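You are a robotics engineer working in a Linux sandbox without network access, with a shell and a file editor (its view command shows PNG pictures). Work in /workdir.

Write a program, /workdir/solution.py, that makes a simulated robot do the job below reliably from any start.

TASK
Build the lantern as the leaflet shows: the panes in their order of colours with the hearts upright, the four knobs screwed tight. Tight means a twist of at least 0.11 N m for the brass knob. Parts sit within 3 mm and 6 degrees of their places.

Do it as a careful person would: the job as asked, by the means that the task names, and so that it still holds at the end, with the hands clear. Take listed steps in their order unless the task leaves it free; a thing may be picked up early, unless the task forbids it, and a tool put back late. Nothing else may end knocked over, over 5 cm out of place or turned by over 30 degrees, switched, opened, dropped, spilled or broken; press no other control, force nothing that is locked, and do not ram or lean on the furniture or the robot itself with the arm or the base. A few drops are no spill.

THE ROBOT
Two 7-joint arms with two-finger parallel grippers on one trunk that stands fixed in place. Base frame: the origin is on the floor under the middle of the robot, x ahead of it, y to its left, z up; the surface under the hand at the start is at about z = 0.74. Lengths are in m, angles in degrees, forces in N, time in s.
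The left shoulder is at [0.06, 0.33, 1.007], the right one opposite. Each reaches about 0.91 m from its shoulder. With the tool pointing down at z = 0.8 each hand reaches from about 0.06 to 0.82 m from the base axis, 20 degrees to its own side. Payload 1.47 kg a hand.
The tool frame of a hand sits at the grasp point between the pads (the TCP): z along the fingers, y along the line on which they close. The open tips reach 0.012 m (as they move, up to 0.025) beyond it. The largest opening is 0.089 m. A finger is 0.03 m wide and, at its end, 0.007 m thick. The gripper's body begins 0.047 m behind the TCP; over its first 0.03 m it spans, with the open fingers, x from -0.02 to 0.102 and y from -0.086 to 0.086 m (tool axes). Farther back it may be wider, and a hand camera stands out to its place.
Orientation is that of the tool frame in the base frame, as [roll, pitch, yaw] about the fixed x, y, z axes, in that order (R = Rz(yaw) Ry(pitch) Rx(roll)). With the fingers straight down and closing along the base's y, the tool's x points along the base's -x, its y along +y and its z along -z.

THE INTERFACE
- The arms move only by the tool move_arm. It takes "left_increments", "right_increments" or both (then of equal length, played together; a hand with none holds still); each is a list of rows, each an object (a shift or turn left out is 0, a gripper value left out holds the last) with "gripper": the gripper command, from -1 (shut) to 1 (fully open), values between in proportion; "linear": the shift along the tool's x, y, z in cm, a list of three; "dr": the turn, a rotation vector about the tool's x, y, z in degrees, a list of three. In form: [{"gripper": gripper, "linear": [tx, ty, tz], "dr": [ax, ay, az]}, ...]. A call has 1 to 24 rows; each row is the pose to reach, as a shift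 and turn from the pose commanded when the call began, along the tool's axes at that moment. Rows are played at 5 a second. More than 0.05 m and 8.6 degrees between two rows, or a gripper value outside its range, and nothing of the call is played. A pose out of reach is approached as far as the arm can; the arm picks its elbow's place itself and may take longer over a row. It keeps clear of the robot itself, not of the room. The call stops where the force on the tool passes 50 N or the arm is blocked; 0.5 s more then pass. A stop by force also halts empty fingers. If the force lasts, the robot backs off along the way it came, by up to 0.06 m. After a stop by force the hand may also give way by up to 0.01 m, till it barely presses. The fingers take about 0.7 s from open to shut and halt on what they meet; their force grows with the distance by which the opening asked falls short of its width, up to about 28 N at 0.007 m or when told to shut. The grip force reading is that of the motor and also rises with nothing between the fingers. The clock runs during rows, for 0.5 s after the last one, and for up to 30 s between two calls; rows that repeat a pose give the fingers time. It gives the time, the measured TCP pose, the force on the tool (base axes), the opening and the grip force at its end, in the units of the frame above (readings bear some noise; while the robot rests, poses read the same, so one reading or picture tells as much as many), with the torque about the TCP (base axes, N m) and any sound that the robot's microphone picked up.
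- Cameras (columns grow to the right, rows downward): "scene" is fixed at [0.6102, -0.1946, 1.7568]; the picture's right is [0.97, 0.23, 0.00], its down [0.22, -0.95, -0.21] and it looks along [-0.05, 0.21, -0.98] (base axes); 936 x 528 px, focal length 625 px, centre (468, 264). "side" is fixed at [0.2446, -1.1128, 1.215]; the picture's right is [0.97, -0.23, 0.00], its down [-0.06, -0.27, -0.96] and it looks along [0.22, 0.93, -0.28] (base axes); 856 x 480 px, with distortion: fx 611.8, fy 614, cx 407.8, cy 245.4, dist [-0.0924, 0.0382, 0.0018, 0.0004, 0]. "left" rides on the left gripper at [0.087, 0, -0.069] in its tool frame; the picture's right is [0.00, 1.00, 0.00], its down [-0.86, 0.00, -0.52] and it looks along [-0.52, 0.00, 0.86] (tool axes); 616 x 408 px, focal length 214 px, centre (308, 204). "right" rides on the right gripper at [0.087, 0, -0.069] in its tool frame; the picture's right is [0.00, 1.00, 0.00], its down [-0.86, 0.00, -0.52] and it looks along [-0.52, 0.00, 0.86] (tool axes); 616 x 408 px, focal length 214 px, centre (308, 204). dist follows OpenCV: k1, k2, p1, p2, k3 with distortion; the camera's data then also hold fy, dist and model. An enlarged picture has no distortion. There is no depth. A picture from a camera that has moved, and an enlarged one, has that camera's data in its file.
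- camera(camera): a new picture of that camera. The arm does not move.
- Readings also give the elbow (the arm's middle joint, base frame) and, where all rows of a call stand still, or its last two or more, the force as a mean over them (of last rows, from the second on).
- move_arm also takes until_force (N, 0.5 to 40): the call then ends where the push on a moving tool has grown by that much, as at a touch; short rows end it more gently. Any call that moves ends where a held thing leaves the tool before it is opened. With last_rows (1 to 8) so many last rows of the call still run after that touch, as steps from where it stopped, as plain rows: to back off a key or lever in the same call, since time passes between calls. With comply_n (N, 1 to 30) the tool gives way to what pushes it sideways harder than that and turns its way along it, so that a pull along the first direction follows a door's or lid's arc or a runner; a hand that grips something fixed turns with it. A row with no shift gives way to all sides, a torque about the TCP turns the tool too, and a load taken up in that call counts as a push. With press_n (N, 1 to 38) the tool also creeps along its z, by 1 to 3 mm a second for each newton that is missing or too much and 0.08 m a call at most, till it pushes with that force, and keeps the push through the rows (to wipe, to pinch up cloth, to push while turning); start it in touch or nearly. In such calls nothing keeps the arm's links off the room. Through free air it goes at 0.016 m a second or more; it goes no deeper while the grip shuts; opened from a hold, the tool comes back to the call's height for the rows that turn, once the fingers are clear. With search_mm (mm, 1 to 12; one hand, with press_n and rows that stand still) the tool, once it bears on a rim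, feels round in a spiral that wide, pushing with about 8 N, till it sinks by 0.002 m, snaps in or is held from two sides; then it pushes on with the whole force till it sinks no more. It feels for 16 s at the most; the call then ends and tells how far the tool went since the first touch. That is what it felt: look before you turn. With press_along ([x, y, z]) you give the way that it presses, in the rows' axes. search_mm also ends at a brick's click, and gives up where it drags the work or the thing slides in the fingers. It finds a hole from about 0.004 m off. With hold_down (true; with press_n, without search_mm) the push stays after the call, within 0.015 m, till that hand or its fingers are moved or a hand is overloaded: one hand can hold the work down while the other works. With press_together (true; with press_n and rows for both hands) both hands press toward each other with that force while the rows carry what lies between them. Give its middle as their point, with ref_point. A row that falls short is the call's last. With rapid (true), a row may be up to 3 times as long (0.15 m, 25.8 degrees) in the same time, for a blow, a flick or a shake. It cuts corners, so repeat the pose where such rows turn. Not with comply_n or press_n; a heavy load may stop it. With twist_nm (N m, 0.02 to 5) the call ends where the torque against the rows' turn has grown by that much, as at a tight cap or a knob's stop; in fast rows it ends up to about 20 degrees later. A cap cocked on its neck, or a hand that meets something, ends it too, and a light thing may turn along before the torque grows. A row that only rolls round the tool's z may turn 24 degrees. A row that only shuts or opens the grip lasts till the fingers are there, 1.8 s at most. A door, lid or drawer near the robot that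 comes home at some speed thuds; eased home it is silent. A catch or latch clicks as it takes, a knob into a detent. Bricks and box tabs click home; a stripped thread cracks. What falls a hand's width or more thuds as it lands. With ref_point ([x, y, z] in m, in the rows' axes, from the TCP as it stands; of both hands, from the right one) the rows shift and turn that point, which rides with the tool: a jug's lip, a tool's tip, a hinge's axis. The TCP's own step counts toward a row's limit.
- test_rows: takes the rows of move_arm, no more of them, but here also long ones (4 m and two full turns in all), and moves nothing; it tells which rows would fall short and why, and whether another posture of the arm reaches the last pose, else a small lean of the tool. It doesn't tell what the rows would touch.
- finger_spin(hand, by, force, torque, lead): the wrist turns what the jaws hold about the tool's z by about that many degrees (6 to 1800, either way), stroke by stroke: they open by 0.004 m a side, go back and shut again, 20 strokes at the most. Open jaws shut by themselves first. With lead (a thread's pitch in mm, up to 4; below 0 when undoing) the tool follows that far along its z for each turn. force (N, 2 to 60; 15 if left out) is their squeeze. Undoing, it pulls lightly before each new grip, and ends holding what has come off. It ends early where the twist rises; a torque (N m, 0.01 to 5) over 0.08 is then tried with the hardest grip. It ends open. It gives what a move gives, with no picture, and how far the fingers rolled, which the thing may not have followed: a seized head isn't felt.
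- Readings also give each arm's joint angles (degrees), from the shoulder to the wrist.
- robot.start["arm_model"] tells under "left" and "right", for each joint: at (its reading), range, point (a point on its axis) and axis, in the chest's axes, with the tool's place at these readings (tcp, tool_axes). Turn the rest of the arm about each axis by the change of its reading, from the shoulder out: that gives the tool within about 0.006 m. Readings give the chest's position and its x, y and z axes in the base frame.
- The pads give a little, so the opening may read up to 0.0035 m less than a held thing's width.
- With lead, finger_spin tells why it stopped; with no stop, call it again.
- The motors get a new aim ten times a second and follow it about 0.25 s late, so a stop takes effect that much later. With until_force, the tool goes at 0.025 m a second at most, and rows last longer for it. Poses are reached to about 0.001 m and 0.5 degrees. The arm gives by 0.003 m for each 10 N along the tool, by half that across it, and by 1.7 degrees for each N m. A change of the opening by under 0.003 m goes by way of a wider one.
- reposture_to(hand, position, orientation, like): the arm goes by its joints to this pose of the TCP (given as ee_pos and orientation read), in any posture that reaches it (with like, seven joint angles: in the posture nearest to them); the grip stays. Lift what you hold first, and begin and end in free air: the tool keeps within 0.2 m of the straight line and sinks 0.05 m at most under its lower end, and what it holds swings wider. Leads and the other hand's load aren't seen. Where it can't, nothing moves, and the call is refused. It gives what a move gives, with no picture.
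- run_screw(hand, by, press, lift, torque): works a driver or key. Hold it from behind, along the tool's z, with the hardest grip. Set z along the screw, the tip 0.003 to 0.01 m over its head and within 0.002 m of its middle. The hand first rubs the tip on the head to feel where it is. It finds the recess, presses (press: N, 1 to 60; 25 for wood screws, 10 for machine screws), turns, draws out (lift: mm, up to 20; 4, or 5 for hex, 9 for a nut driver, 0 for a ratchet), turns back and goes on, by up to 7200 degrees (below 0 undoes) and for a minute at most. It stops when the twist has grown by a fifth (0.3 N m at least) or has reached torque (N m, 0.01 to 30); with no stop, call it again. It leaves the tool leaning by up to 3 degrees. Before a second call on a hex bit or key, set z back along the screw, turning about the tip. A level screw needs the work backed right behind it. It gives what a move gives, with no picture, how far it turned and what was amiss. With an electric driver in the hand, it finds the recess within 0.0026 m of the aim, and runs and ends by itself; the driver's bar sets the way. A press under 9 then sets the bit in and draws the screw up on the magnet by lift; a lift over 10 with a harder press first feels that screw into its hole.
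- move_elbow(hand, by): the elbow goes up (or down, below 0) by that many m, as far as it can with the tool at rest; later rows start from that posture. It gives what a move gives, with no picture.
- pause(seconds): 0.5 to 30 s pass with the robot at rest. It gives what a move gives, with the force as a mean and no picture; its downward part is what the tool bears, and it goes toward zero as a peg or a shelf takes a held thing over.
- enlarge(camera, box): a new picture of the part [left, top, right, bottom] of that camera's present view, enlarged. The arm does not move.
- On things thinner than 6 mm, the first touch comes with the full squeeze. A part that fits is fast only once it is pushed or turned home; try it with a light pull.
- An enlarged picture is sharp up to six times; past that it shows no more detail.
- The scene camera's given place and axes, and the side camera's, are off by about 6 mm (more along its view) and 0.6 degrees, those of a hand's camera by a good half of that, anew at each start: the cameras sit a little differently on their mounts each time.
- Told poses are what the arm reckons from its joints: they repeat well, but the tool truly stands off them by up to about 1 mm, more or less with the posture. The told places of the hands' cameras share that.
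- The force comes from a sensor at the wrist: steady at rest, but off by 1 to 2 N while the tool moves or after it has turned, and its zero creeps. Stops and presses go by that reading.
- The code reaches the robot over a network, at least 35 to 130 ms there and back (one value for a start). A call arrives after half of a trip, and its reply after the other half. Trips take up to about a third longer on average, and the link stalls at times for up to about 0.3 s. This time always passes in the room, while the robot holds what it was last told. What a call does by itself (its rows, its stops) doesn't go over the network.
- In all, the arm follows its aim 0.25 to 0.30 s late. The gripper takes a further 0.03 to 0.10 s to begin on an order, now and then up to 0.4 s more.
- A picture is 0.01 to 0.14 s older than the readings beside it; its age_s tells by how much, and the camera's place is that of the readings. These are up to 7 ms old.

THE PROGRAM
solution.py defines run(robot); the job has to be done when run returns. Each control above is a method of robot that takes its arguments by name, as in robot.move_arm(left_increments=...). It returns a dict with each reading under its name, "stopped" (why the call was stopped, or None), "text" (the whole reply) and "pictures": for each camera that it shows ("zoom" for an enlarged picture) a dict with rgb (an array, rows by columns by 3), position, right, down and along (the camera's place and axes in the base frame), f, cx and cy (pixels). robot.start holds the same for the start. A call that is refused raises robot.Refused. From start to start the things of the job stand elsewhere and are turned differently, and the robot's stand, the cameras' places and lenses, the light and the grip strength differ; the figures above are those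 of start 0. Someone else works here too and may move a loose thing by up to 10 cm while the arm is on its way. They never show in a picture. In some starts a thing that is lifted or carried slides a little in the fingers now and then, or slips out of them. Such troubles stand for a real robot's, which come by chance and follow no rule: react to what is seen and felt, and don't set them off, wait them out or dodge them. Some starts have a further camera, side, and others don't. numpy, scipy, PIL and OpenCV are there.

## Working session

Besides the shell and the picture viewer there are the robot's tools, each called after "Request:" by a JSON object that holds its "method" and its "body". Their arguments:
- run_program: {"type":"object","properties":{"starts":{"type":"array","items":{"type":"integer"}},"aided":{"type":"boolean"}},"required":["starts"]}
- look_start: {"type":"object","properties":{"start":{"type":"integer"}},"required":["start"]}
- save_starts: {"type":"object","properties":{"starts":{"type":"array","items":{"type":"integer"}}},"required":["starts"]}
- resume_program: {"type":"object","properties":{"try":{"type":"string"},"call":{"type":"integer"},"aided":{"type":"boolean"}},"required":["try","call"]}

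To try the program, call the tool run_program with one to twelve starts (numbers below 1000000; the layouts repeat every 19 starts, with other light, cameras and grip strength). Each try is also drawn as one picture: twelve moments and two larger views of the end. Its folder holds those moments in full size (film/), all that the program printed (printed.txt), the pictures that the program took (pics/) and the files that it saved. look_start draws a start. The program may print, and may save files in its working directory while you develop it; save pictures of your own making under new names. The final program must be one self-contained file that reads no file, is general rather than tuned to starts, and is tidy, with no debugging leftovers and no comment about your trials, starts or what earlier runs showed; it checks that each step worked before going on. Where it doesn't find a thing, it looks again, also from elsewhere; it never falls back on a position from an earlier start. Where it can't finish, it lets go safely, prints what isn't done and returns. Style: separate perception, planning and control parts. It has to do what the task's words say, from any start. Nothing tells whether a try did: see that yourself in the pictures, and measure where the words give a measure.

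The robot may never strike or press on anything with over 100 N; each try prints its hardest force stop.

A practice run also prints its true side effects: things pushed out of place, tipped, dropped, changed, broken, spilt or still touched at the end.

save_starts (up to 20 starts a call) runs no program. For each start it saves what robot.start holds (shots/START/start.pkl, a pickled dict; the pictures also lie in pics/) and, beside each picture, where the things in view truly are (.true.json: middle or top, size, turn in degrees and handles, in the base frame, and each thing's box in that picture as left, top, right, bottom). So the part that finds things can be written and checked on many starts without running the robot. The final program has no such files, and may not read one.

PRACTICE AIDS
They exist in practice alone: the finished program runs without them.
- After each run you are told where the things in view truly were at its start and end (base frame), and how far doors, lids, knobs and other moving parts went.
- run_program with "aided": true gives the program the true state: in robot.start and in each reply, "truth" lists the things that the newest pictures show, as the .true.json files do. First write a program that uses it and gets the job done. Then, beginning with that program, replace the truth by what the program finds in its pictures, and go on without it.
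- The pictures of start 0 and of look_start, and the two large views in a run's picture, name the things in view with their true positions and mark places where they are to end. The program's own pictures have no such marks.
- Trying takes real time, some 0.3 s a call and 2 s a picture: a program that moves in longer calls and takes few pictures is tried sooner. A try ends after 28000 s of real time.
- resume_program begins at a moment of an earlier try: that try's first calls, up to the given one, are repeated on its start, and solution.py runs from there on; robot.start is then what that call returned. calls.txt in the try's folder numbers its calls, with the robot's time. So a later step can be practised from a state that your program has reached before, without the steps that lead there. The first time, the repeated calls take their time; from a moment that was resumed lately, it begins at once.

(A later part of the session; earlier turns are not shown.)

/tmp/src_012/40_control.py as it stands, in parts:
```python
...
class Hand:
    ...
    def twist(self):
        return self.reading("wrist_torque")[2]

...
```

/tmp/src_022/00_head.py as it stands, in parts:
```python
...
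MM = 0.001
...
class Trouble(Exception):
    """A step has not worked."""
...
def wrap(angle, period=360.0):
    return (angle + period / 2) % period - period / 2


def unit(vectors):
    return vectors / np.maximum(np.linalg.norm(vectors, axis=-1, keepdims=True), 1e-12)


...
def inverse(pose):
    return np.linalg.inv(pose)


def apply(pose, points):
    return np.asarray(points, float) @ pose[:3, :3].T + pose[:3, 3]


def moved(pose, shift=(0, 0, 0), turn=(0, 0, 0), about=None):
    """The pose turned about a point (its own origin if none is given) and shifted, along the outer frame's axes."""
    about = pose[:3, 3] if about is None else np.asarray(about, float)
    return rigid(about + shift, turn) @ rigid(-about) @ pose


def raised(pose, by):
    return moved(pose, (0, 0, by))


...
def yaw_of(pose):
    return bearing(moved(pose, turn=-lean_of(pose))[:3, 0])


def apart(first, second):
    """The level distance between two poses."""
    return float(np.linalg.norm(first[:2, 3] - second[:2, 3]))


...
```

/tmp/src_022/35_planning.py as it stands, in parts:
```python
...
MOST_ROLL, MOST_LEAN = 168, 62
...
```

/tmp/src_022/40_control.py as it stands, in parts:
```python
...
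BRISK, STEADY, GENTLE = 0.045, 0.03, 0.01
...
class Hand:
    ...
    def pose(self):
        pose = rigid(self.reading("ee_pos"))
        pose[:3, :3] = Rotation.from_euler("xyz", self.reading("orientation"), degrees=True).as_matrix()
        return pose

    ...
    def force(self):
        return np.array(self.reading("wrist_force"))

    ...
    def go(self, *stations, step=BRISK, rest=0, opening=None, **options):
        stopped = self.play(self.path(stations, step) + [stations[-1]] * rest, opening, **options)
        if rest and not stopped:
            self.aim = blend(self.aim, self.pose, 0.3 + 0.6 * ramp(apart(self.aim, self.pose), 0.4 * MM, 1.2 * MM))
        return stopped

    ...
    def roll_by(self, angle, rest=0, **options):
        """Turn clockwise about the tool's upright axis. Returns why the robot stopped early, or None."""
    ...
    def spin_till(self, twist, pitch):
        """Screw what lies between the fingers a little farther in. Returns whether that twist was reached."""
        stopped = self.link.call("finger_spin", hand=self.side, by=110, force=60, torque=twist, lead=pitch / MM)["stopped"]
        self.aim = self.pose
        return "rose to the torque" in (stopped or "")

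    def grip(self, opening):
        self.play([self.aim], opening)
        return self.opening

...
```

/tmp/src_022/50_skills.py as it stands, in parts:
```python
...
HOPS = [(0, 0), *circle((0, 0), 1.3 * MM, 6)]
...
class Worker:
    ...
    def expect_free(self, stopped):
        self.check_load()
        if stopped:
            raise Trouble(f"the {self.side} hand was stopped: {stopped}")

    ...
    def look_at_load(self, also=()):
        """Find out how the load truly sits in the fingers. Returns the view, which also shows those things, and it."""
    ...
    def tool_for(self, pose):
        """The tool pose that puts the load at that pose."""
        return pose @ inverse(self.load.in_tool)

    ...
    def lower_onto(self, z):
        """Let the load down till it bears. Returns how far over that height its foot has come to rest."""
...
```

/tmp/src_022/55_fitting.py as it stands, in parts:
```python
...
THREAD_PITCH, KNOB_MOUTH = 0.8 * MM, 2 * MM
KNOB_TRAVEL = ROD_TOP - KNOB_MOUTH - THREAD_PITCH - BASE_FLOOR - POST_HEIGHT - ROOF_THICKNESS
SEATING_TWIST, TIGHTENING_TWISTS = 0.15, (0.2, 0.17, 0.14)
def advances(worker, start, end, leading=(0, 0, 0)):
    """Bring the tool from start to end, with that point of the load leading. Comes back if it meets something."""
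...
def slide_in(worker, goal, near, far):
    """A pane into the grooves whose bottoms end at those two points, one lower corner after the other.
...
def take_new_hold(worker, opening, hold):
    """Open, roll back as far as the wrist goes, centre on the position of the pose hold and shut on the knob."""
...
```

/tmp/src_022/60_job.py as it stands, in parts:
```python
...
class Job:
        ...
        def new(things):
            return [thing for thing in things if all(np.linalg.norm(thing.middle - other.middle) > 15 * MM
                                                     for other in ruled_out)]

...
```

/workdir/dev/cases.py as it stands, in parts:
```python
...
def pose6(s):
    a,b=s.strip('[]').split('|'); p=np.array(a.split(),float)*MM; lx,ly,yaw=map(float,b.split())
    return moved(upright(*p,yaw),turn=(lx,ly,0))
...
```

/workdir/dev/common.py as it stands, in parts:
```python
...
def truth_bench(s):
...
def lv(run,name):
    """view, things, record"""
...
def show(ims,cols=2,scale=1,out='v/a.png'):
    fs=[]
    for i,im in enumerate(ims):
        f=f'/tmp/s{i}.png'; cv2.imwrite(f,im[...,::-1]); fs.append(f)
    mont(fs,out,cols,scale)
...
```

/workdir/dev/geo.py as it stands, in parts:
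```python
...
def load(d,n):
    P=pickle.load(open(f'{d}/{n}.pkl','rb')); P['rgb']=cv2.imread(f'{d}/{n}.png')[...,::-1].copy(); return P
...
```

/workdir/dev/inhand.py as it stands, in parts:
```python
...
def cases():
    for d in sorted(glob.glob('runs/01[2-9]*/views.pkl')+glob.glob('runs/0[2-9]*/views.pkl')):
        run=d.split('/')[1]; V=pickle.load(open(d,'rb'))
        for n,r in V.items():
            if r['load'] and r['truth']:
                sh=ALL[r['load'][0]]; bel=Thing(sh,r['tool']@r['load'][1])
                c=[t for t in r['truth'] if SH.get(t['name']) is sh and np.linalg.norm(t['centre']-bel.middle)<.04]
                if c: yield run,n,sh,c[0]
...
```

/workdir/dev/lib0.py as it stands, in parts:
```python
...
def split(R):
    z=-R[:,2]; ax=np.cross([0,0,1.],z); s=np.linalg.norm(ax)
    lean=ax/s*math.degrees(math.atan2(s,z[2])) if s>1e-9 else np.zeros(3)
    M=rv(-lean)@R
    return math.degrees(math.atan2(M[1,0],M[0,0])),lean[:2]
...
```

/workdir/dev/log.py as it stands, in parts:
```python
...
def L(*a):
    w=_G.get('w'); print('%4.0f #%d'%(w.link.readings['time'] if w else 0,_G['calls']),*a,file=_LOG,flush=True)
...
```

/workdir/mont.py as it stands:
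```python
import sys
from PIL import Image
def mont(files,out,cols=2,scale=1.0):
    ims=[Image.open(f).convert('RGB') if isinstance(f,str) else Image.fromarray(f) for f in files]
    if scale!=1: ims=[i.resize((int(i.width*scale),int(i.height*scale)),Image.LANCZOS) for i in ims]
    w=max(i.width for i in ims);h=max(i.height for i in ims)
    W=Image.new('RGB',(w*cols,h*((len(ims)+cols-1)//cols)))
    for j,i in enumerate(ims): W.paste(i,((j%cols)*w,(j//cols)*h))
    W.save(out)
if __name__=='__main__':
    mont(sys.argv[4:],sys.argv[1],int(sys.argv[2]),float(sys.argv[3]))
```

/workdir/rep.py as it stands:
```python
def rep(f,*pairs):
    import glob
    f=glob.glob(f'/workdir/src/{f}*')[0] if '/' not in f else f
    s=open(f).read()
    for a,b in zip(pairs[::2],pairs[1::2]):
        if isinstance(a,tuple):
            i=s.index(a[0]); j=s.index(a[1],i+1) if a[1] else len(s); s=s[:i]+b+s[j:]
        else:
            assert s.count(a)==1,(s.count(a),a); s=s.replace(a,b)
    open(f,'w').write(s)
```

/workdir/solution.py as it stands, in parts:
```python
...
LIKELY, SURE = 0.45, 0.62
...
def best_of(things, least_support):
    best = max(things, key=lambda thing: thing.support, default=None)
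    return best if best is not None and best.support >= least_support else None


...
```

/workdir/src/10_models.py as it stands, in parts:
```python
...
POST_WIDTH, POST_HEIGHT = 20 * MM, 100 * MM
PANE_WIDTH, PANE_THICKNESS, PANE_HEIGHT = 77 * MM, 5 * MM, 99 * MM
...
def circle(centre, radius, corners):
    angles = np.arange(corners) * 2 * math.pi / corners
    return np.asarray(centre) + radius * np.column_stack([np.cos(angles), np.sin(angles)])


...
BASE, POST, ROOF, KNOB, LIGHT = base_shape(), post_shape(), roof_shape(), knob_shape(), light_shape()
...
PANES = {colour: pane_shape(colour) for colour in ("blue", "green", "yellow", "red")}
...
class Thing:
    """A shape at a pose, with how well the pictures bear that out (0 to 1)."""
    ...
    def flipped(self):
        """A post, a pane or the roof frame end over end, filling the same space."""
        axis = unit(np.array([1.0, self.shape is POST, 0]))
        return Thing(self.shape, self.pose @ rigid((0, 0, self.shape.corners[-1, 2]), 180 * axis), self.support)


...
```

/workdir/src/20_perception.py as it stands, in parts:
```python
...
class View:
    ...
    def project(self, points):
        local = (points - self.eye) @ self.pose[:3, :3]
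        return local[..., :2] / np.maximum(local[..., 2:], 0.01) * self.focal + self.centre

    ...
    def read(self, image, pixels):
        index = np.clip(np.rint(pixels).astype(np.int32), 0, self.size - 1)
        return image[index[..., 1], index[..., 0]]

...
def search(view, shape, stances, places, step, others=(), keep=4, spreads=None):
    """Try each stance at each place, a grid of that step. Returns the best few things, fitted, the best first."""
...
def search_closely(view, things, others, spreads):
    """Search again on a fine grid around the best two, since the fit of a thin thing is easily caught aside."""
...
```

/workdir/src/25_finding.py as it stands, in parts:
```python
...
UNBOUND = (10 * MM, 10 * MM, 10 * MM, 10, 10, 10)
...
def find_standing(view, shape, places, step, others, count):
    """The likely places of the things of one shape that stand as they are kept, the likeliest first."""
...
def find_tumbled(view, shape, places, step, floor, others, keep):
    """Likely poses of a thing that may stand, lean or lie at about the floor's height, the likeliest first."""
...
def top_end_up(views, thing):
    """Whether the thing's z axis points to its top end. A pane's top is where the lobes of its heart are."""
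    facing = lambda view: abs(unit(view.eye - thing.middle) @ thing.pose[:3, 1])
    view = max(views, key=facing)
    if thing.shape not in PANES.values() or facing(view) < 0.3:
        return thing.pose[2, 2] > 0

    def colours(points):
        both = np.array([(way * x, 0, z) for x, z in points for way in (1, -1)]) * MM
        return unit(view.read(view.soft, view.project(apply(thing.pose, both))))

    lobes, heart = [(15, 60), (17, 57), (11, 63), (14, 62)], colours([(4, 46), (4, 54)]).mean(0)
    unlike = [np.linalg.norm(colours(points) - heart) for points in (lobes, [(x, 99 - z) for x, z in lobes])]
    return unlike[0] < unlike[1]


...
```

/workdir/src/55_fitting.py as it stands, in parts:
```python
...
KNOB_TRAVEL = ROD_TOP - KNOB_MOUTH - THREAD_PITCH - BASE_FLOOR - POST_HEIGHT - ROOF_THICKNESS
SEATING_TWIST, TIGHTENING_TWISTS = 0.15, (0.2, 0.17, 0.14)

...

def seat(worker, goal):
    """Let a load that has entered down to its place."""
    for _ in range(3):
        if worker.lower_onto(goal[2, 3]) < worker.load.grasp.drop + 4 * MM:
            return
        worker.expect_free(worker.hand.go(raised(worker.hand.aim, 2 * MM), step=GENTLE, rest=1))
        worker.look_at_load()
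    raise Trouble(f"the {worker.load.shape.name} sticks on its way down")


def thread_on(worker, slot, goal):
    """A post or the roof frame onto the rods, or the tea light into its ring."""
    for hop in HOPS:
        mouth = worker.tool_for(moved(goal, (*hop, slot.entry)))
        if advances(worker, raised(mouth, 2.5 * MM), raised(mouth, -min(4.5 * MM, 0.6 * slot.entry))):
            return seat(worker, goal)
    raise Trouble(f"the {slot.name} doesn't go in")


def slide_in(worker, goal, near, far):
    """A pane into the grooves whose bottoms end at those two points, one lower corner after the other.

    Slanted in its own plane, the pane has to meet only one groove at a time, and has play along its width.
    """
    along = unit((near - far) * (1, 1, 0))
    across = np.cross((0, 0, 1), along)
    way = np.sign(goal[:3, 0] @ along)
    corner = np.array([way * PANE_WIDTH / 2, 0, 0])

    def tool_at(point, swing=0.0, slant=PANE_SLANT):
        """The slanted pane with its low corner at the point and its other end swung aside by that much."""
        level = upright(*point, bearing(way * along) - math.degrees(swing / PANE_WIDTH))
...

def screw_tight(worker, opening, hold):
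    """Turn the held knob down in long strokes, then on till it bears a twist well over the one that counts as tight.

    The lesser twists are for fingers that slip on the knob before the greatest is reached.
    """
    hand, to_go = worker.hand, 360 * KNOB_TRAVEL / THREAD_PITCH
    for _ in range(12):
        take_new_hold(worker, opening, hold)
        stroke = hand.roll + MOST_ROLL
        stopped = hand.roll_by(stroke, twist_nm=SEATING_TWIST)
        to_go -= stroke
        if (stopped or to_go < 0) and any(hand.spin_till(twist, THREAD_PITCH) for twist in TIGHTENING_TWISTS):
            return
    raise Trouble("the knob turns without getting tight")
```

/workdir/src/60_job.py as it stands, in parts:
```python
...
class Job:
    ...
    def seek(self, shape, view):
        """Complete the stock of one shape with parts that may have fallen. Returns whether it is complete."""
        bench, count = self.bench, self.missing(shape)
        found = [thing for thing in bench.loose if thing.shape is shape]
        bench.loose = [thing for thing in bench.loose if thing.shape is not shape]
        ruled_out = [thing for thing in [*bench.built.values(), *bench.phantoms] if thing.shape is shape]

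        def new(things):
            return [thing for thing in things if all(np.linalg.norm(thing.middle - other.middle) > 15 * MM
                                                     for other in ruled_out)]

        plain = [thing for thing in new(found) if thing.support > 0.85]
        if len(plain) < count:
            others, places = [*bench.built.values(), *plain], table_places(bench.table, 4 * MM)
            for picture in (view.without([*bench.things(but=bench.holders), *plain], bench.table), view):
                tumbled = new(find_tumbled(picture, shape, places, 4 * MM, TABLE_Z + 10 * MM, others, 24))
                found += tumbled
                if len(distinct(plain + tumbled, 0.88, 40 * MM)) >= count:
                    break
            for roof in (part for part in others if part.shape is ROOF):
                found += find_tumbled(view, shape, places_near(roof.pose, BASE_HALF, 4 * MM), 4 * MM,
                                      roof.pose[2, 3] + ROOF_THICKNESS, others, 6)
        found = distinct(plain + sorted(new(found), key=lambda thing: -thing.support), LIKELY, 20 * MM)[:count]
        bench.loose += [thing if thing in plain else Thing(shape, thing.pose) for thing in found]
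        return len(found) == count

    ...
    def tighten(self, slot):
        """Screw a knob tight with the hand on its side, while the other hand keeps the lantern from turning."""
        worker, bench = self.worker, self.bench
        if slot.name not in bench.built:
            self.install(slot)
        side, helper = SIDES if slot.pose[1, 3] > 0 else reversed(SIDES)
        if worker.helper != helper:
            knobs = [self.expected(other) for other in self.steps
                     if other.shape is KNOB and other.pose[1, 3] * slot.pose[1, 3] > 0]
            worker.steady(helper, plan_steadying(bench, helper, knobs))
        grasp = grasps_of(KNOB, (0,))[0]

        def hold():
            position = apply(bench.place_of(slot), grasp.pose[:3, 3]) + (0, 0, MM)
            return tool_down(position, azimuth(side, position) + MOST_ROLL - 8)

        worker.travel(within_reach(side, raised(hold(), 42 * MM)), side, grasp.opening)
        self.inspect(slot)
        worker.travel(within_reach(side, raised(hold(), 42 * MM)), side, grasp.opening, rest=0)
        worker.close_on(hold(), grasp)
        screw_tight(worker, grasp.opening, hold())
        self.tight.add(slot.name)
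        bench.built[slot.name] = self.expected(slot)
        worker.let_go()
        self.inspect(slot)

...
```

```bash
cd /workdir; awk '{m=0; for(i=2;i<=5;i++){split($i,a,"/"); if(a[1]>2.5||a[2]<0.76)m=1} if(m||NR>30)print}' /tmp/s1.txt | cut -c1-250; grep -v -e '^02._start...\( 0: [0-2]\..\/....\)*$' /tmp/r1.txt | cut -c1-220
```

```text
019_start202  1.1/0.88  1.4/0.77  1.9/0.74  1.3/0.85 12.5s
019_start205  0.4/0.94  2.4/0.66  5.2/0.73  0.7/0.90 11.5s
021_start212  0.7/0.86  0.9/0.85  1.2/0.86  2.5/0.69 12.9s
021_start215  1.0/0.78  0.9/0.79  0.9/0.88  4.7/0.82 11.7s
022_start383  0.6/0.81  5.2/0.86  1.5/0.81  1.2/0.87 11.4s
019_start201  v040 0.0 0.85/0.86  v041 0.0 0.78/0.85  v042 0.5 0.78/0.86  v043 0.0 0.70/0.80  v044 0.0 0.76/0.85  v045 0.1 0.77/0.86  v046 0.0 0.73/0.82  v047 0.1 0.73/0.83  v048 0.0 0.76/0.85  v049 0.1 0.78/0.87  v050 0.3 0.69/0.77  v051 0.5 0.70/0.
019_start202  v054 0.0 0.91/0.93  v075 0.5 0.94/0.94  v079 0.0 0.87/0.92  v080 0.6 0.82/0.87  v081 0.4 0.81/0.85  v082 0.0 0.81/0.85  v083 0.2 0.82/0.87  v084 0.0 0.81/0.85  v085 0.0 0.82/0.86  v086 0.7 0.83/0.87  v087 0.1 0.86/0.91  v088 0.6 0.82/0.
019_start203  v140 0.0 0.82/0.85  v141 20.9 0.21/0.75  v142 0.0 0.25/0.57  v143 0.0 0.16/0.38  v170 3.3 0.95/0.72
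019_start204  v034 0.0 0.80/0.82  v038 0.0 0.88/0.88  v063 0.0 0.91/0.92
019_start206  v046 0.1 0.86/0.89
019_start207  v031 0.3 0.67/0.78  v041 0.0 0.99/0.99  v045 0.0 0.94/0.95  v049 0.0 0.98/0.98
020_start208  v039 0.0 0.94/0.97  v043 0.2 0.98/0.98  v047 0.0 0.95/0.96  v051 0.0 0.94/0.95
020_start209  v034 0.9 0.89/0.94  v038 0.0 0.91/0.91  v042 0.0 0.93/0.93  v046 0.0 0.90/0.91
020_start210  v057 0.1 0.87/0.93  v061 0.0 0.99/0.99  v065 0.0 1.00/1.00  v069 0.3 0.98/0.97
020_start211  v034 0.0 0.98/0.98  v038 0.0 0.73/0.73  v042 0.3 0.61/0.79  v046 0.0 0.99/0.99
021_start213  v070 0.2 0.81/0.86
022_start381  v039 0.0 0.84/0.91  v043 0.0 0.96/0.96  v047 0.0 0.99/0.99  v051 0.0 0.90/0.91
022_start382  v034 0.0 0.96/0.96  v038 0.2 0.77/0.78  v042 0.0 0.45/0.76  v046 0.0 0.92/0.92
022_start383  v034 0.0 0.84/0.87  v038 0.0 0.97/0.97  v042 0.1 0.91/0.97  v046 0.0 0.92/0.94
022_start384  v034 0.0 0.80/0.83  v038 0.3 0.96/0.95  v039 1.3 0.92/0.92  v043 0.3 0.48/0.84  v047 0.0 0.88/0.91
022_start385  v062 0.5 0.80/0.81  v063 0.0 0.69/0.73  v067 0.0 0.85/0.85  v071 0.0 0.85/0.89  v075 0.0 0.87/0.87
022_start386  v037 0.2 0.87/0.89  v041 0.0 0.98/0.98  v045 0.4 0.89/0.92  v049 0.0 0.91/0.92  v050 0.2 0.92/0.95
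022_start387  v039 0.0 0.95/0.97  v043 0.0 0.95/0.95  v047 0.0 0.88/0.90  v051 0.0 0.92/0.92
022_start388  v034 0.0 0.39/0.78  v038 0.0 0.95/0.95  v042 0.0 0.88/0.91  v046 0.8 0.88/0.94
022_start389  v034 0.0 0.97/0.97  v035 0.0 0.77/0.84  v039 0.0 0.77/0.77  v043 0.1 0.36/0.74  v047 0.0 0.87/0.89
019_start201 0: 0.7/0.94 4:99.0/0.00 4:99.0/0.00
019_start202 0: 1.2/0.94 4:99.0/0.00 4:99.0/0.00
019_start203 1: 3.1/0.86
019_start204 0: 0.3/0.91 0: 1.2/0.97 0: 0.6/0.83 4:99.0/0.00
019_start206 0: 1.0/0.91
019_start207 0: 0.8/0.93 0: 0.9/1.00 0: 1.1/0.98 0: 1.6/0.99
022_start387 0: 2.2/0.98 0: 1.8/0.95 0: 0.7/0.86 1: 3.0/0.84
019_start201 v060 blue pane [735.9 -162.0 810.7|0.2 -41.6 -91.2] 0.62 tilt 138 NOW (array([ 761.79, -199.38,  770.23]), 92, np.float64(0.98)) 25s
019_start201 v064 blue pane [790.1 -138.5 747.8|-6.8 -37.8 -86.3] 0.62 tilt 38 NOW (array([ 762.95, -198.42,  770.62]), 92, np.float64(0.93)) 22s
019_start201 v069 blue pane [785.6 -139.4 748.8|-7.4 -35.3 -86.5] 0.56 tilt 36 NOW (array([ 764.21, -200.74,  767.09]), 95, np.float64(0.66)) 17s
019_start201 v074 blue pane [790.4 -139.1 746.5|-6.1 -38.3 -86.6] 0.62 tilt 39 NOW (array([ 789.91, -138.89,  747.7 ]), 39, np.float64(0.62)) 15s
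019_start201 v088 red pane [702.0 -153.5 750.2|0.2 -0.2 94.3] 0.80 tilt 0 NOW (array([ 702.01, -153.44,  750.19]), 0, np.float64(0.86)) 13s
019_start202 v059 blue pane [550.4 89.7 745.8|1.5 3.4 93.0] 0.69 tilt 4 NOW (array([552.32, 126.61, 801.85]), 92, np.float64(0.83)) 14s
019_start202 v063 blue pane [558.3 86.9 839.1|1.7 1.2 92.9] 0.83 tilt 178 NOW (array([552.97, 126.28, 801.92]), 92, np.float64(0.85)) 15s
019_start202 v067 blue pane [554.1 88.1 740.2|0.9 2.6 93.4] 0.78 tilt 3 NOW (array([552.88, 126.47, 801.93]), 92, np.float64(0.8)) 9s
019_start202 v071 blue pane [548.1 66.4 742.5|0.3 6.6 93.2] 0.68 tilt 7 NOW (array([554.61,  89.1 , 743.48]), 3, np.float64(0.82)) 8s
019_start202 v093 yellow pane [497.8 -1.2 849.6|0.2 -0.0 83.4] 0.75 tilt 180 NOW (array([497.78,  -1.22, 849.56]), 180, np.float64(0.79)) 17s
019_start202 v097 yellow pane [497.8 -1.2 849.4|0.4 0.1 83.2] 0.69 tilt 180 NOW (array([497.85,  -1.21, 849.36]), 180, np.float64(0.73)) 17s
019_start202 v101 yellow pane [497.5 -1.1 849.0|0.5 0.0 83.2] 0.71 tilt 180 NOW (array([497.5 ,  -1.12, 849.03]), 180, np.float64(0.75)) 17s
019_start202 v105 yellow pane [497.7 -1.0 849.0|0.4 0.1 83.2] 0.71 tilt 180 NOW (array([497.71,  -0.99, 849.05]), 180, np.float64(0.75)) 17s
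019_start203 v147 None None NOW (array([ 644.99, -105.65,  749.87]), 1, np.float64(0.7)) 12s
019_start203 v151 None None NOW (array([ 639.94, -106.45,  750.29]), 3, np.float64(0.76)) 11s
019_start203 v159 None None NOW (array([ 658.23, -105.86,  750.69]), 7, np.float64(0.68)) 8s
019_start203 v167 blue pane [663.6 -105.8 751.6|0.3 -9.9 89.3] 0.62 tilt 10 NOW (array([ 646.85, -105.53,  848.58]), 178, np.float64(0.73)) 10s
019_start204 v046 yellow pane [623.4 -40.7 741.6|2.2 65.2 89.8] 0.95 tilt 65 NOW (array([623.43, -40.72, 741.6 ]), 65, np.float64(0.96)) 17s
019_start204 v051 yellow pane [623.0 -18.8 739.2|1.2 71.5 87.0] 0.82 tilt 72 NOW (array([623.04, -18.78, 739.21]), 72, np.float64(0.83)) 16sgrep: warning: stray \ before /
```

```bash
cd /workdir && sleep 100; tail -n +41 /tmp/r1.txt | cut -c1-200; cat > /tmp/a.py <<'E'
exec(open('/workdir/dev/common.py').read())
ims=[]
for run,ns in (('019_start201',(60,74)),('019_start202',(59,60,93,94)),('022_start380',(50,51)),('019_start203',(167,))):
    for n in ns: ims.append(cv2.resize((255*(lv(run,n)[0].rgb/255)**.7).astype(np.uint8),(500,331)))
show(ims,3)
E
python3 /tmp/a.py
```

```text
019_start204 v055 yellow pane [623.1 -18.3 741.0|1.2 71.5 -91.8] 0.84 tilt 71 NOW (array([623.12, -18.29, 741.04]), 72, np.float64(0.86)) 16s
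019_start204 v059 yellow pane [623.4 -18.4 739.8|1.2 71.7 -92.6] 0.82 tilt 72 NOW (array([623.4 , -18.42, 739.75]), 72, np.float64(0.84)) 16s
019_start207 v037 green pane [563.6 -204.2 749.8|0.3 -0.6 98.4] 0.61 tilt 1 NOW (array([ 565.29, -202.92,  749.85]), 2, np.float64(0.77)) 12s
021_start213 v078 green pane [555.2 -20.5 765.4|-49.6 16.9 149.2] 0.95 tilt 52 NOW (array([555.17, -20.53, 765.37]), 52, np.float64(0.95)) 17s
021_start213 v085 green pane [555.0 -20.8 764.7|-49.7 17.0 149.1] 0.92 tilt 52 NOW (array([555.05, -20.74, 764.69]), 52, np.float64(0.91)) 17s
021_start213 v089 green pane [555.1 -20.6 764.8|-49.7 17.0 149.2] 0.95 tilt 53 NOW (array([555.1 , -20.61, 764.81]), 53, np.float64(0.95)) 17s
021_start213 v093 green pane [555.2 -20.7 764.8|-49.7 17.0 149.5] 0.95 tilt 53 NOW (array([555.16, -20.74, 764.75]), 53, np.float64(0.95)) 17s
```

View /workdir/v/a.png

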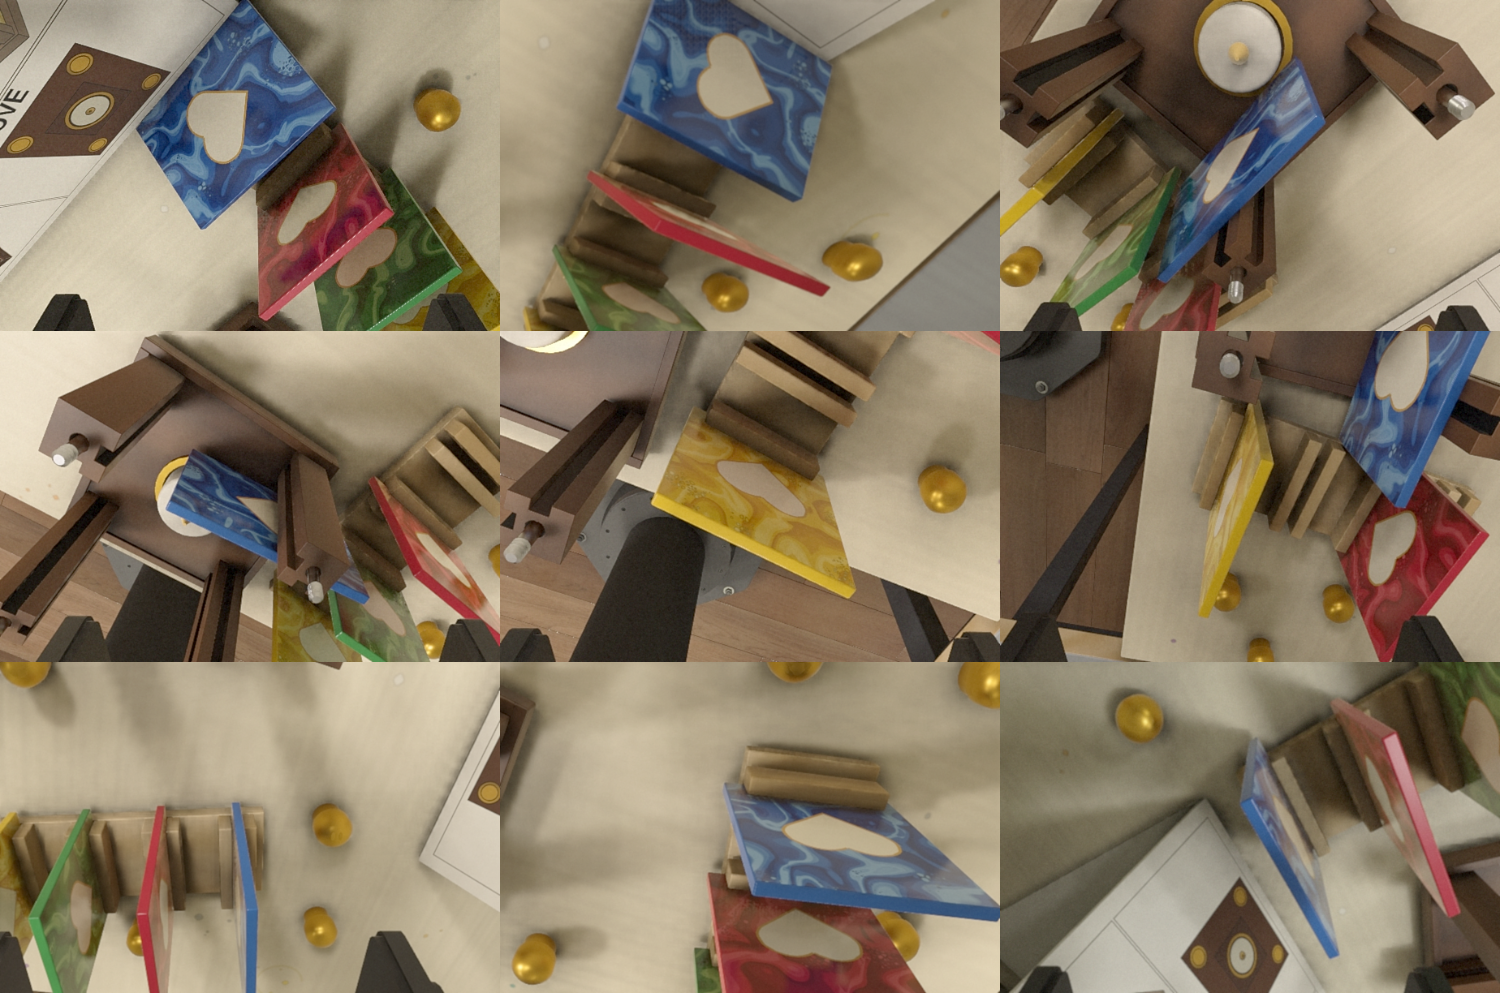

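```bash
cd /workdir && tail -n +48 /tmp/r1.txt | cut -c1-200; cat > /tmp/a.py <<'E'
exec(open('/workdir/dev/cases.py').read())
ims=[]
for run,n,c,p in (('019_start202',93,'yellow','[497.8 -1.2 750.6|0.2 0 83.4]'),('022_start380',51,'blue','[627.6 -183.5 749.7|0 0 102.1]'),('022_start380',33,'blue','[626.8 -182.2 749.7|0 0 102.1]'),('019_start204',46,'yellow','[623.4 -40.7 741.6|2.2 65.2 89.8]'),('021_start213',78,'green','[555.2 -20.5 765.4|-49.6 16.9 149.2]')):
    v=lv(run,n)[0]; t=Thing(PANES[c],pose6(p)); X,Z=np.meshgrid(np.arange(-40,40,.25),np.arange(100,0,-.25))
    im=v.read(v.rgb,v.project(apply(t.pose,np.stack([X,0*X,Z],-1)*MM))).copy()
    for z in range(0,100,10): im[int((100-z)*4)-1,::4]=255
    for x,z in [(15, 60), (17, 57), (11, 63), (14, 62)]:
        for w in(1,-1):
            cv2.circle(im,((40+w*x)*4,(100-z)*4),3,(255,0,0),-1); cv2.circle(im,((40+w*x)*4,(1+z)*4),3,(0,0,0),-1)
    ims.append(im); print(top_end_up([v],t),top_end_up([v],t.flipped()))
show(ims,5)
E
python3 /tmp/a.py
```

```text
False True
True False
True False
True False
True False
```

View /workdir/v/a.png

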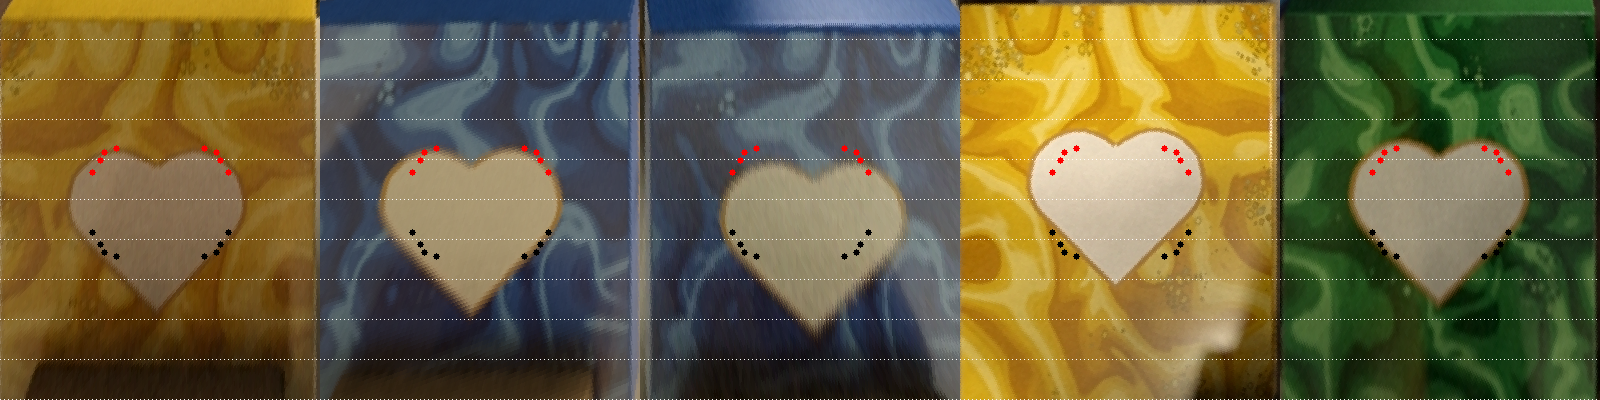

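```bash
cd /workdir && python3 - <<'E'
from rep import rep
rep('25',('    facing = lambda view: abs(unit(view.eye - thing.middle)','        return unit(view.read(view.soft'),'''    facings = {view: unit(view.eye - thing.middle) @ thing.pose[:3, 1] for view in views}
    view = max(views, key=lambda view: abs(facings[view]))
    if thing.shape not in PANES.values() or abs(facings[view]) < 0.2 + 0.3 * abs(thing.pose[2, 2]):
        return thing.pose[2, 2] > 0

    def colours(points):
        face = math.copysign(PANE_THICKNESS / 2, facings[view])
        both = [(way * x * MM, face, z * MM) for x, z in points for way in (1, -1)]
''')
rep('55','SEATING_TWIST, TIGHTENING_TWISTS = 0.15, (0.2, 0.17, 0.14)','SEATING_TWIST, TIGHTENING_TWISTS = 0.15, (0.2, 0.14)',
('def seat(','def slide_in('),'''def seat(worker, goal):
    """Let a load that has entered down to its place. Returns how far over that it has come to rest."""
    for _ in range(3):
        height = worker.lower_onto(goal[2, 3])
        if height < worker.load.grasp.drop + 4.5 * MM:
            return height
        worker.expect_free(worker.hand.go(raised(worker.hand.aim, 2 * MM), step=GENTLE, rest=1))
        worker.look_at_load()
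    raise Trouble(f"the {worker.load.shape.name} sticks on its way down")


def seat_post(worker, goal):
    """A post's foot can land on the base's low rim: then swing it toward the middle and let it down again."""
    hand, hinge = worker.hand, goal[:3, :3] @ unit(np.array([1.0, -1.0, 0.0]))
    for _ in range(3):
        if seat(worker, goal) < 1.8 * MM:
            return
        swung = moved(hand.aim, (0, 0, MM), 0.7 * hinge, apply(goal, (0, 0, POST_HEIGHT)))
        worker.expect_free(hand.go(swung, step=GENTLE, rest=1))


def thread_on(worker, slot, goal):
    """A post or the roof frame onto the rods, or the tea light into its ring."""
    for hop in HOPS:
        mouth = worker.tool_for(moved(goal, (*hop, slot.entry)))
        if advances(worker, raised(mouth, 2.5 * MM), raised(mouth, -min(4.5 * MM, 0.6 * slot.entry))):
            return (seat_post if slot.shape is POST else seat)(worker, goal)
    raise Trouble(f"the {slot.name} doesn't go in")


''',('def screw_tight(',None),'''def bears_twist(hand):
    """Whether the knob bears a twist well over the one that counts as tight. The lesser one is for fingers that slip."""
    return any(hand.spin_till(twist, THREAD_PITCH) for twist in TIGHTENING_TWISTS)


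def screw_tight(worker, opening, hold):
    """Turn the held knob down in long strokes, then tighten it.

    The twist's reading drifts over a long roll, so a knob that seems tight is tried once more from a new grip.
    """
    hand, to_go = worker.hand, 360 * KNOB_TRAVEL / THREAD_PITCH
    for _ in range(20):
        take_new_hold(worker, opening, hold)
        start = hand.roll
        stopped = hand.roll_by(start + MOST_ROLL, twist_nm=SEATING_TWIST)
        turned = start - hand.roll
        to_go -= turned
        if (turned < 120 or to_go < (200 if stopped else 0)) and bears_twist(hand) and bears_twist(hand):
            return
    raise Trouble("the knob turns without getting tight")
''')
rep('60','        if worker.helper != helper:\n','        if worker.helper != helper or worker.hands[helper].force[2] < 3:\n',
'plain = [thing for thing in new(found) if thing.support > 0.85]','plain = [thing for thing in new(found) if thing.support > (0.75 if shape.gloss else 0.85)]')
E
sed -n '/^def top_end_up/,/^def rack/p' src/25_finding.py; python3 /tmp/a.py; tail -n +48 /tmp/r1.txt | cut -c1-200; grep -h -B3 'spin' runs/022_start38[1346]/log.txt | grep -e roll -e spin | cut -c1-110 | head -50
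```

```text
def top_end_up(views, thing):
    """Whether the thing's z axis points to its top end. A pane's top is where the lobes of its heart are."""
    facings = {view: unit(view.eye - thing.middle) @ thing.pose[:3, 1] for view in views}
    view = max(views, key=lambda view: abs(facings[view]))
    if thing.shape not in PANES.values() or abs(facings[view]) < 0.2 + 0.3 * abs(thing.pose[2, 2]):
        return thing.pose[2, 2] > 0

    def colours(points):
        face = math.copysign(PANE_THICKNESS / 2, facings[view])
        both = [(way * x * MM, face, z * MM) for x, z in points for way in (1, -1)]
        return unit(view.read(view.soft, view.project(apply(thing.pose, both))))

    lobes, heart = [(15, 60), (17, 57), (11, 63), (14, 62)], colours([(4, 46), (4, 54)]).mean(0)
    unlike = [np.linalg.norm(colours(points) - heart) for points in (lobes, [(x, 99 - z) for x, z in lobes])]
    return unlike[0] < unlike[1]


def rack_under(panes):
True False
True False
True False
True False
True False
021_start213 v097 green pane [554.9 -20.4 765.3|-49.6 16.9 149.0] 0.91 tilt 52 NOW (array([554.91, -20.39, 765.26]), 52, np.float64(0.91)) 17s
 895 #445 roll True 316 -> j7 -128 j3 49 [599.   88.  896.5] F [1.6 2.5 0.1]
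 916 #446 spin True 0.2 None [599.   88.5 896.7] j7 -152
 996 #479 roll True 326 -> j7 -117 j3 44 [510.4 108.3 895.9] F [ 1.3  0.  -0.2]
1012 #480 spin True 0.2 None [510.3 108.4 896.3] j7 -155
1120 #525 roll True 315 -> j7 -140 j3 53 [578.7  -0.8 896.1] F [-0.2 -3.7 -2. ]
1140 #526 spin True 0.2 None [578.4  -1.  896.8] j7 -106
1227 #562 roll True 319 -> j7 -144 j3 49 [491.1  19.4 895.3] F [ 0.  -0.9 -2.9]
1240 #563 spin True 0.2 None [490.9  19.4 895.8] j7 -162
1013 #487 roll False 315 -> j7 -147 j3 55 [616.9  61.7 896.5] F [2.9 0.4 0. ]
1024 #491 roll False 315 -> j7 -147 j3 54 [617.4  62.1 897.2] F [0.6 1.8 0.1]
1036 #496 roll False 315 -> j7 -147 j3 55 [616.2  62.2 896.8] F [1.2 2.4 0.3]
1064 #497 spin False 0.2 None [616.6  63.1 896.1] j7 -151
1084 #498 spin True 0.17 None [616.7  63.7 896. ] j7 -105
1174 #534 roll True 323 -> j7 -148 j3 41 [526.7  62.1 896.3] F [0.5 0.2 0.1]
1194 #535 spin True 0.2 None [527.1  62.2 897.1] j7 -169
1299 #578 roll False 315 -> j7 -148 j3 54 [617.9 -28.5 896.4] F [-0.2 -3.1  1.4]
1312 #584 roll True 315 -> j7 -126 j3 51 [618.8 -27.5 895.9] F [ 1.8 -1.8  0.6]
1312 #584 TROUBLE the robot refused finger_spin: the controller broke the call off; the robot may have moved
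1369 #596 roll True 318 -> j7 145 j3 43 [618.9 -28.5 896.4] F [ 0.3 -2.1  2.9]
1381 #597 spin True 0.2 None [618.7 -28.6 896.5] j7 136
1473 #634 roll True 319 -> j7 -135 j3 1 [528.7 -30.2 896.5] F [1.1 1.4 1.1]
1494 #635 spin True 0.2 None [528.5 -31.3 896.2] j7 -58
1211 #581 roll True 315 -> j7 -146 j3 55 [612.5  74.6 897.7] F [ 3.7  4.4 -1.5]
1233 #582 spin True 0.2 None [612.   75.3 897.2] j7 -71
1316 #615 roll True 321 -> j7 -120 j3 47 [523.1  67.2 895.9] F [ 0.8  1.1 -0.9]
1332 #616 spin True 0.2 None [523.6  67.5 896.2] j7 -108
1448 #663 roll True 317 -> j7 -125 j3 49 [621.8 -14.1 895.6] F [ 2.1 -2.2 -0.1]
1469 #664 spin True 0.2 None [620.7 -14.8 896.2] j7 -152
1546 #695 roll False 318 -> j7 -150 j3 55 [532.9 -23.4 896.1] F [ 2.8 -0.8  0. ]
1557 #699 roll False 317 -> j7 -150 j3 54 [533.1 -23.7 895.9] F [ 1.8 -1.9  0. ]
1579 #700 spin True 0.2 None [532.1 -24.8 895.5] j7 -78
 936 #454 roll True 318 -> j7 -128 j3 46 [646.1  13.8 895.9] F [ 4.6  1.5 -0.1]
 974 #455 spin True 0.2 None [645.7  13.9 895.8] j7 -121
1045 #484 roll False 316 -> j7 -149 j3 50 [584.6  78.3 896.1] F [1.6 1.  0.3]
1057 #488 roll False 317 -> j7 -148 j3 51 [584.1  78.2 896.1] F [ 2.4 -0.3 -1.4]
1088 #489 spin True 0.2 None [584.5  78.7 895.5] j7 -133
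1201 #536 roll True 315 -> j7 -128 j3 49 [583.6 -49.9 896.1] F [ 0.2 -1.4  0.2]
1218 #537 spin True 0.2 None [583.2 -49.4 896. ] j7 -121
1294 #568 roll False 318 -> j7 -149 j3 50 [520.6  14.5 895.6] F [ 2.5  0.6 -2.1]
1305 #572 roll False 317 -> j7 -150 j3 48 [520.5  15.4 896. ] F [-1.2  1.2 -0.4]
1325 #573 spin True 0.2 None [519.3  15.5 896. ] j7 -112
```

```bash
cd /workdir && python3 - <<'E'
from rep import rep
rep('55',('        start = hand.roll\n        stopped','    raise Trouble("the knob turns'),'''        start = hand.roll
        stopped = hand.roll_by(start + MOST_ROLL, twist_nm=SEATING_TWIST)
        turned = start - (hand.roll if stopped else -MOST_ROLL)
        to_go -= turned
        if turned < 120 or to_go < (200 if stopped else 0):
            take_new_hold(worker, opening, hold)
            if bears_twist(hand) and bears_twist(hand):
                return
''')
rep('25','''    best = best_of(found, SURE)
    return best and turned_like''','''    best = best_of(found, SURE + 0.2 * shape.gloss)
    return best and turned_like''')
import pickle
V=pickle.load(open('runs/020_start209/views.pkl','rb')); k=sorted(V)[-1]
for t in V[k]['truth']:
    if 'knob' in t['name']: print(t)
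E
tail -n +48 /tmp/r1.txt | cut -c1-200; grep -n -i -e turn -e went dev/*.py | grep -i truth | cut -c1-250 | head; grep -n 'truth' runs/018_start115/solution.py | cut -c1-260
```

```text
{'name': 'brass knob', 'centre': [0.521, -0.027, 0.883], 'size': [0.022, 0.022, 0.026], 'yaw': 126.0, 'tilt': 0, 'foot_top_z': [0.87, 0.896]}
{'name': 'brass knob', 'centre': [0.623, 0.048, 0.883], 'size': [0.022, 0.022, 0.026], 'yaw': -53.0, 'tilt': 0, 'foot_top_z': [0.87, 0.896]}
{'name': 'brass knob', 'centre': [0.534, 0.062, 0.879], 'size': [0.022, 0.022, 0.026], 'yaw': -140.0, 'tilt': 0, 'foot_top_z': [0.866, 0.892]}
{'name': 'brass knob', 'centre': [0.61, -0.041, 0.883], 'size': [0.022, 0.022, 0.026], 'yaw': 11.0, 'tilt': 0, 'foot_top_z': [0.87, 0.896]}
021_start213 v097 green pane [554.9 -20.4 765.3|-49.6 16.9 149.0] 0.91 tilt 52 NOW (array([554.91, -20.39, 765.26]), 52, np.float64(0.91)) 17s
022_start380 v032 None None NOW (array([ 626.98, -181.61,  848.21]), 162, np.float64(0.6)) 12s
022_start380 v036 None None NOW (array([ 631.35, -180.69,  749.38]), 2, np.float64(0.63)) 9s
dev/alib.py:16:    def th(s,n): return [upright(*t['centre'][:2],t['foot_top_z'][0],t['yaw']) for t in s.truth if t['name']==n]
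dev/common.py:7:def truth_things(tr): return [Thing(SH[t['name']],upright(*t['centre'][:2],t['foot_top_z'][0],t['yaw'])) for t in tr if t['name'] in SH]
dev/common.py:31:    A=truth_things(T.values()); b=Bench(); b.base=[t for t in A if t.shape is BASE][0]; b.base=turned_like(b.base,np.eye(4)); b.loose=[t for t in A if t.shape is not BASE]
dev/e4.py:13:    def th(n): return [t for t in out['truth'] if t['name']==n]
dev/lib0.py:68:    def things(s,name): return [t for t in s.truth if t['name']==name]
dev/log.py:61:def _true_turn(p): return [wrap(t['yaw']-b['yaw'],90) for t in _G.get('truth') or [] if t['name']=='grooved post' and np.hypot(*(t['centre'][:2]-p.pose[:2,3]))<.01 for b in _G['truth'] if b['name']=='lantern base']
2568:    if r.get('truth') and r.get('pictures'): _G['truth']=r['truth']
2576:    _G['views'][name]=dict(picture={k:v.picture[k] for k in('f','cx','cy')},pose=v.pose,white=v.white,tool=h and h.pose,opening=h and h.opening,side=h and h.side,truth=_G.get('truth'),
2610:def _true_turn(p): return [wrap(t['yaw']-b['yaw'],90) for t in _G.get('truth') or [] if t['name']=='grooved post' and np.hypot(*(t['centre'][:2]-p.pose[:2,3]))<.01 for b in _G['truth'] if b['name']=='lantern base']
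2649:        T=w.link.call('enlarge',camera=side,box=[0,0,616,408])['truth']
```

```bash
cd /workdir && kill -- -$(cat /tmp/bash_jobs.1000/98b220c343a6/pid) 2>/dev/null; python3 - <<'E'
from rep import rep
rep('25','''    found = search(view, plain, stances, places, step, others, keep, UNBOUND)
''','''    found = search(view, plain, stances, places, step, others, keep, UNBOUND)
    if shape in PANES.values():
        found = search_closely(view, found, others, UNBOUND)
''','''    for start in [thing, *(hit for view in views for hit in find_tumbled(view, shape, places, 4 * MM, floor, others, 8))]:
''','''    starts = [thing]
    for view in views:
        starts += find_tumbled(view, shape, places, 4 * MM, floor, others, 8)
        starts += find_standing(view, shape, places, 4 * MM, others, 1)
    for start in starts:
''')
E
cat > dev/twist.py <<'E'
"""python3 dev/twist.py RUN < pasted 'start N: s1 s2 s3 s4 | base e1x e1y yaw ...' ; estimates knob turn from the true end yaws"""
exec(open('/workdir/dev/common.py').read())
import re
for line in sys.stdin:
    n,rest=line.split(':'); vals=list(map(float,rest.split())); by=vals[0]; ends=np.array(vals[1:]).reshape(4,3); run=f'{sys.argv[1]}_start{n}'
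    K=[t for t in truth_bench(int(n)%19).loose if t.shape is KNOB]; L=open(f'runs/{run}/log.txt').read(); out=[]
    VV=pickle.load(open(f'runs/{run}/views.pkl','rb')); bp=lambda r:[p for s,p in r['things'] if s=='base'][0]; endb=bp(VV[max(VV)])
    for part in L.split('===== install')[1:]:
        if 'knob' not in part.split('\n')[0]: continue
        part=part.split('=====')[0]; name=re.findall(r'inhand (v\d+)',part)[-1]; r=VV[name]; k=int(name[1:])
        while VV['v%03d'%k]['load']: k-=1
        pick=VV['v%03d'%k]['tool']; q=min(K,key=lambda t:apart(t.pose,pick))
        if apart(q.pose,pick)>.005 or 'catches False' in part: out.append('?'); continue
        y0=yaw_of(q.pose)+yaw_of(r['tool'])-yaw_of(pick)-yaw_of(bp(r)); at=apply(endb@inverse(bp(r)),r['tool'][:3,3])
        e=ends[np.linalg.norm(ends[:,:2]/1000-at[:2],axis=1).argmin()]; y1=e[2]-yaw_of(endb)
        a=2250+wrap(y0-y1-2250); out.append('%.0f(%.2f)'%(a,(a-2162)*.0018))
    print(n,*out)
E
python3 dev/twist.py 022 <<'E'
381: 0 490 19 -1 598 87 157 510 107 37 578 -1 -97
382: 0 491 80 -121 575 113 53 524 -3 98 608 29 -22
383: 0 527 59 -56 617 61 -114 529 -31 -85 619 -29 -24
384: 0 524 65 96 622 -16 -5 613 73 81 532 -25 81
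385: 0 598 -66 20 508 -66 38 598 24 155 508 24 -128
386: 0 520 15 -25 582 -50 -153 585 77 -41 647 12 41
387: 0 554 145 -100 552 55 111 462 58 111 464 148 21
388: 0 474 -33 123 516 -113 145 596 -71 -71 554 9 14
389: 0 477 107 -164 584 38 45 565 126 29 496 19 68
E
timeout 200 python3 dev/panetest.py pin "glob0=glob.glob; glob.glob=lambda p:[f for f in glob0(p) if 'log.txt' not in p or '022_start380' in f]" | cut -c1-200
```

```text
381 2245(0.15) 2228(0.12) 2257(0.17) 2266(0.19)
382 2279(0.21) 2211(0.09) ? 2257(0.17)
383 ? 2245(0.15) ? ?
384 2247(0.15) ? ? ?
385 ? ? 2250(0.16) ?
386 2258(0.17) 2243(0.15) 2261(0.18) ?
387 2249(0.16) 2233(0.13) ? ?
388 2249(0.16) 2267(0.19) ? 2256(0.17)
389 2250(0.16) ? 2250(0.16) ?
022_start380 v032 None None NOW (array([ 622.81, -183.14,  750.05]), 3, np.float64(0.71)) 19s
022_start380 v036 None None NOW (array([ 627.14, -182.06,  749.41]), 0, np.float64(0.78)) 16s
022_start380 v040 None None NOW (array([ 628.14, -181.85,  749.75]), 0, np.float64(0.81)) 15s
022_start380 v044 blue pane [640.9 -242.9 809.8|-87.9 -19.4 102.4] 0.74 tilt 90 NOW (array([ 627.35, -183.12,  749.08]), 1, np.float64(0.83)) 16s
022_start380 v050 blue pane [627.4 -184.1 848.3|0.7 0.3 102.1] 0.72 tilt 179 NOW (array([ 626.93, -183.02,  749.37]), 1, np.float64(0.82)) 16s
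022_start380 v063 blue pane [640.7 -243.0 810.0|-87.8 -19.3 102.3] 0.73 tilt 90 NOW (array([ 627.04, -182.91,  749.37]), 1, np.float64(0.82)) 16s
022_start380 v067 blue pane [627.6 -183.7 848.7|0.7 0.3 102.1] 0.71 tilt 179 NOW (array([ 627.07, -182.54,  749.74]), 1, np.float64(0.82)) 17s
022_start380 v071 blue pane [640.6 -242.8 809.9|-87.8 -19.4 102.4] 0.74 tilt 90 NOW (array([ 626.94, -182.95,  749.31]), 1, np.float64(0.82)) 16s
```

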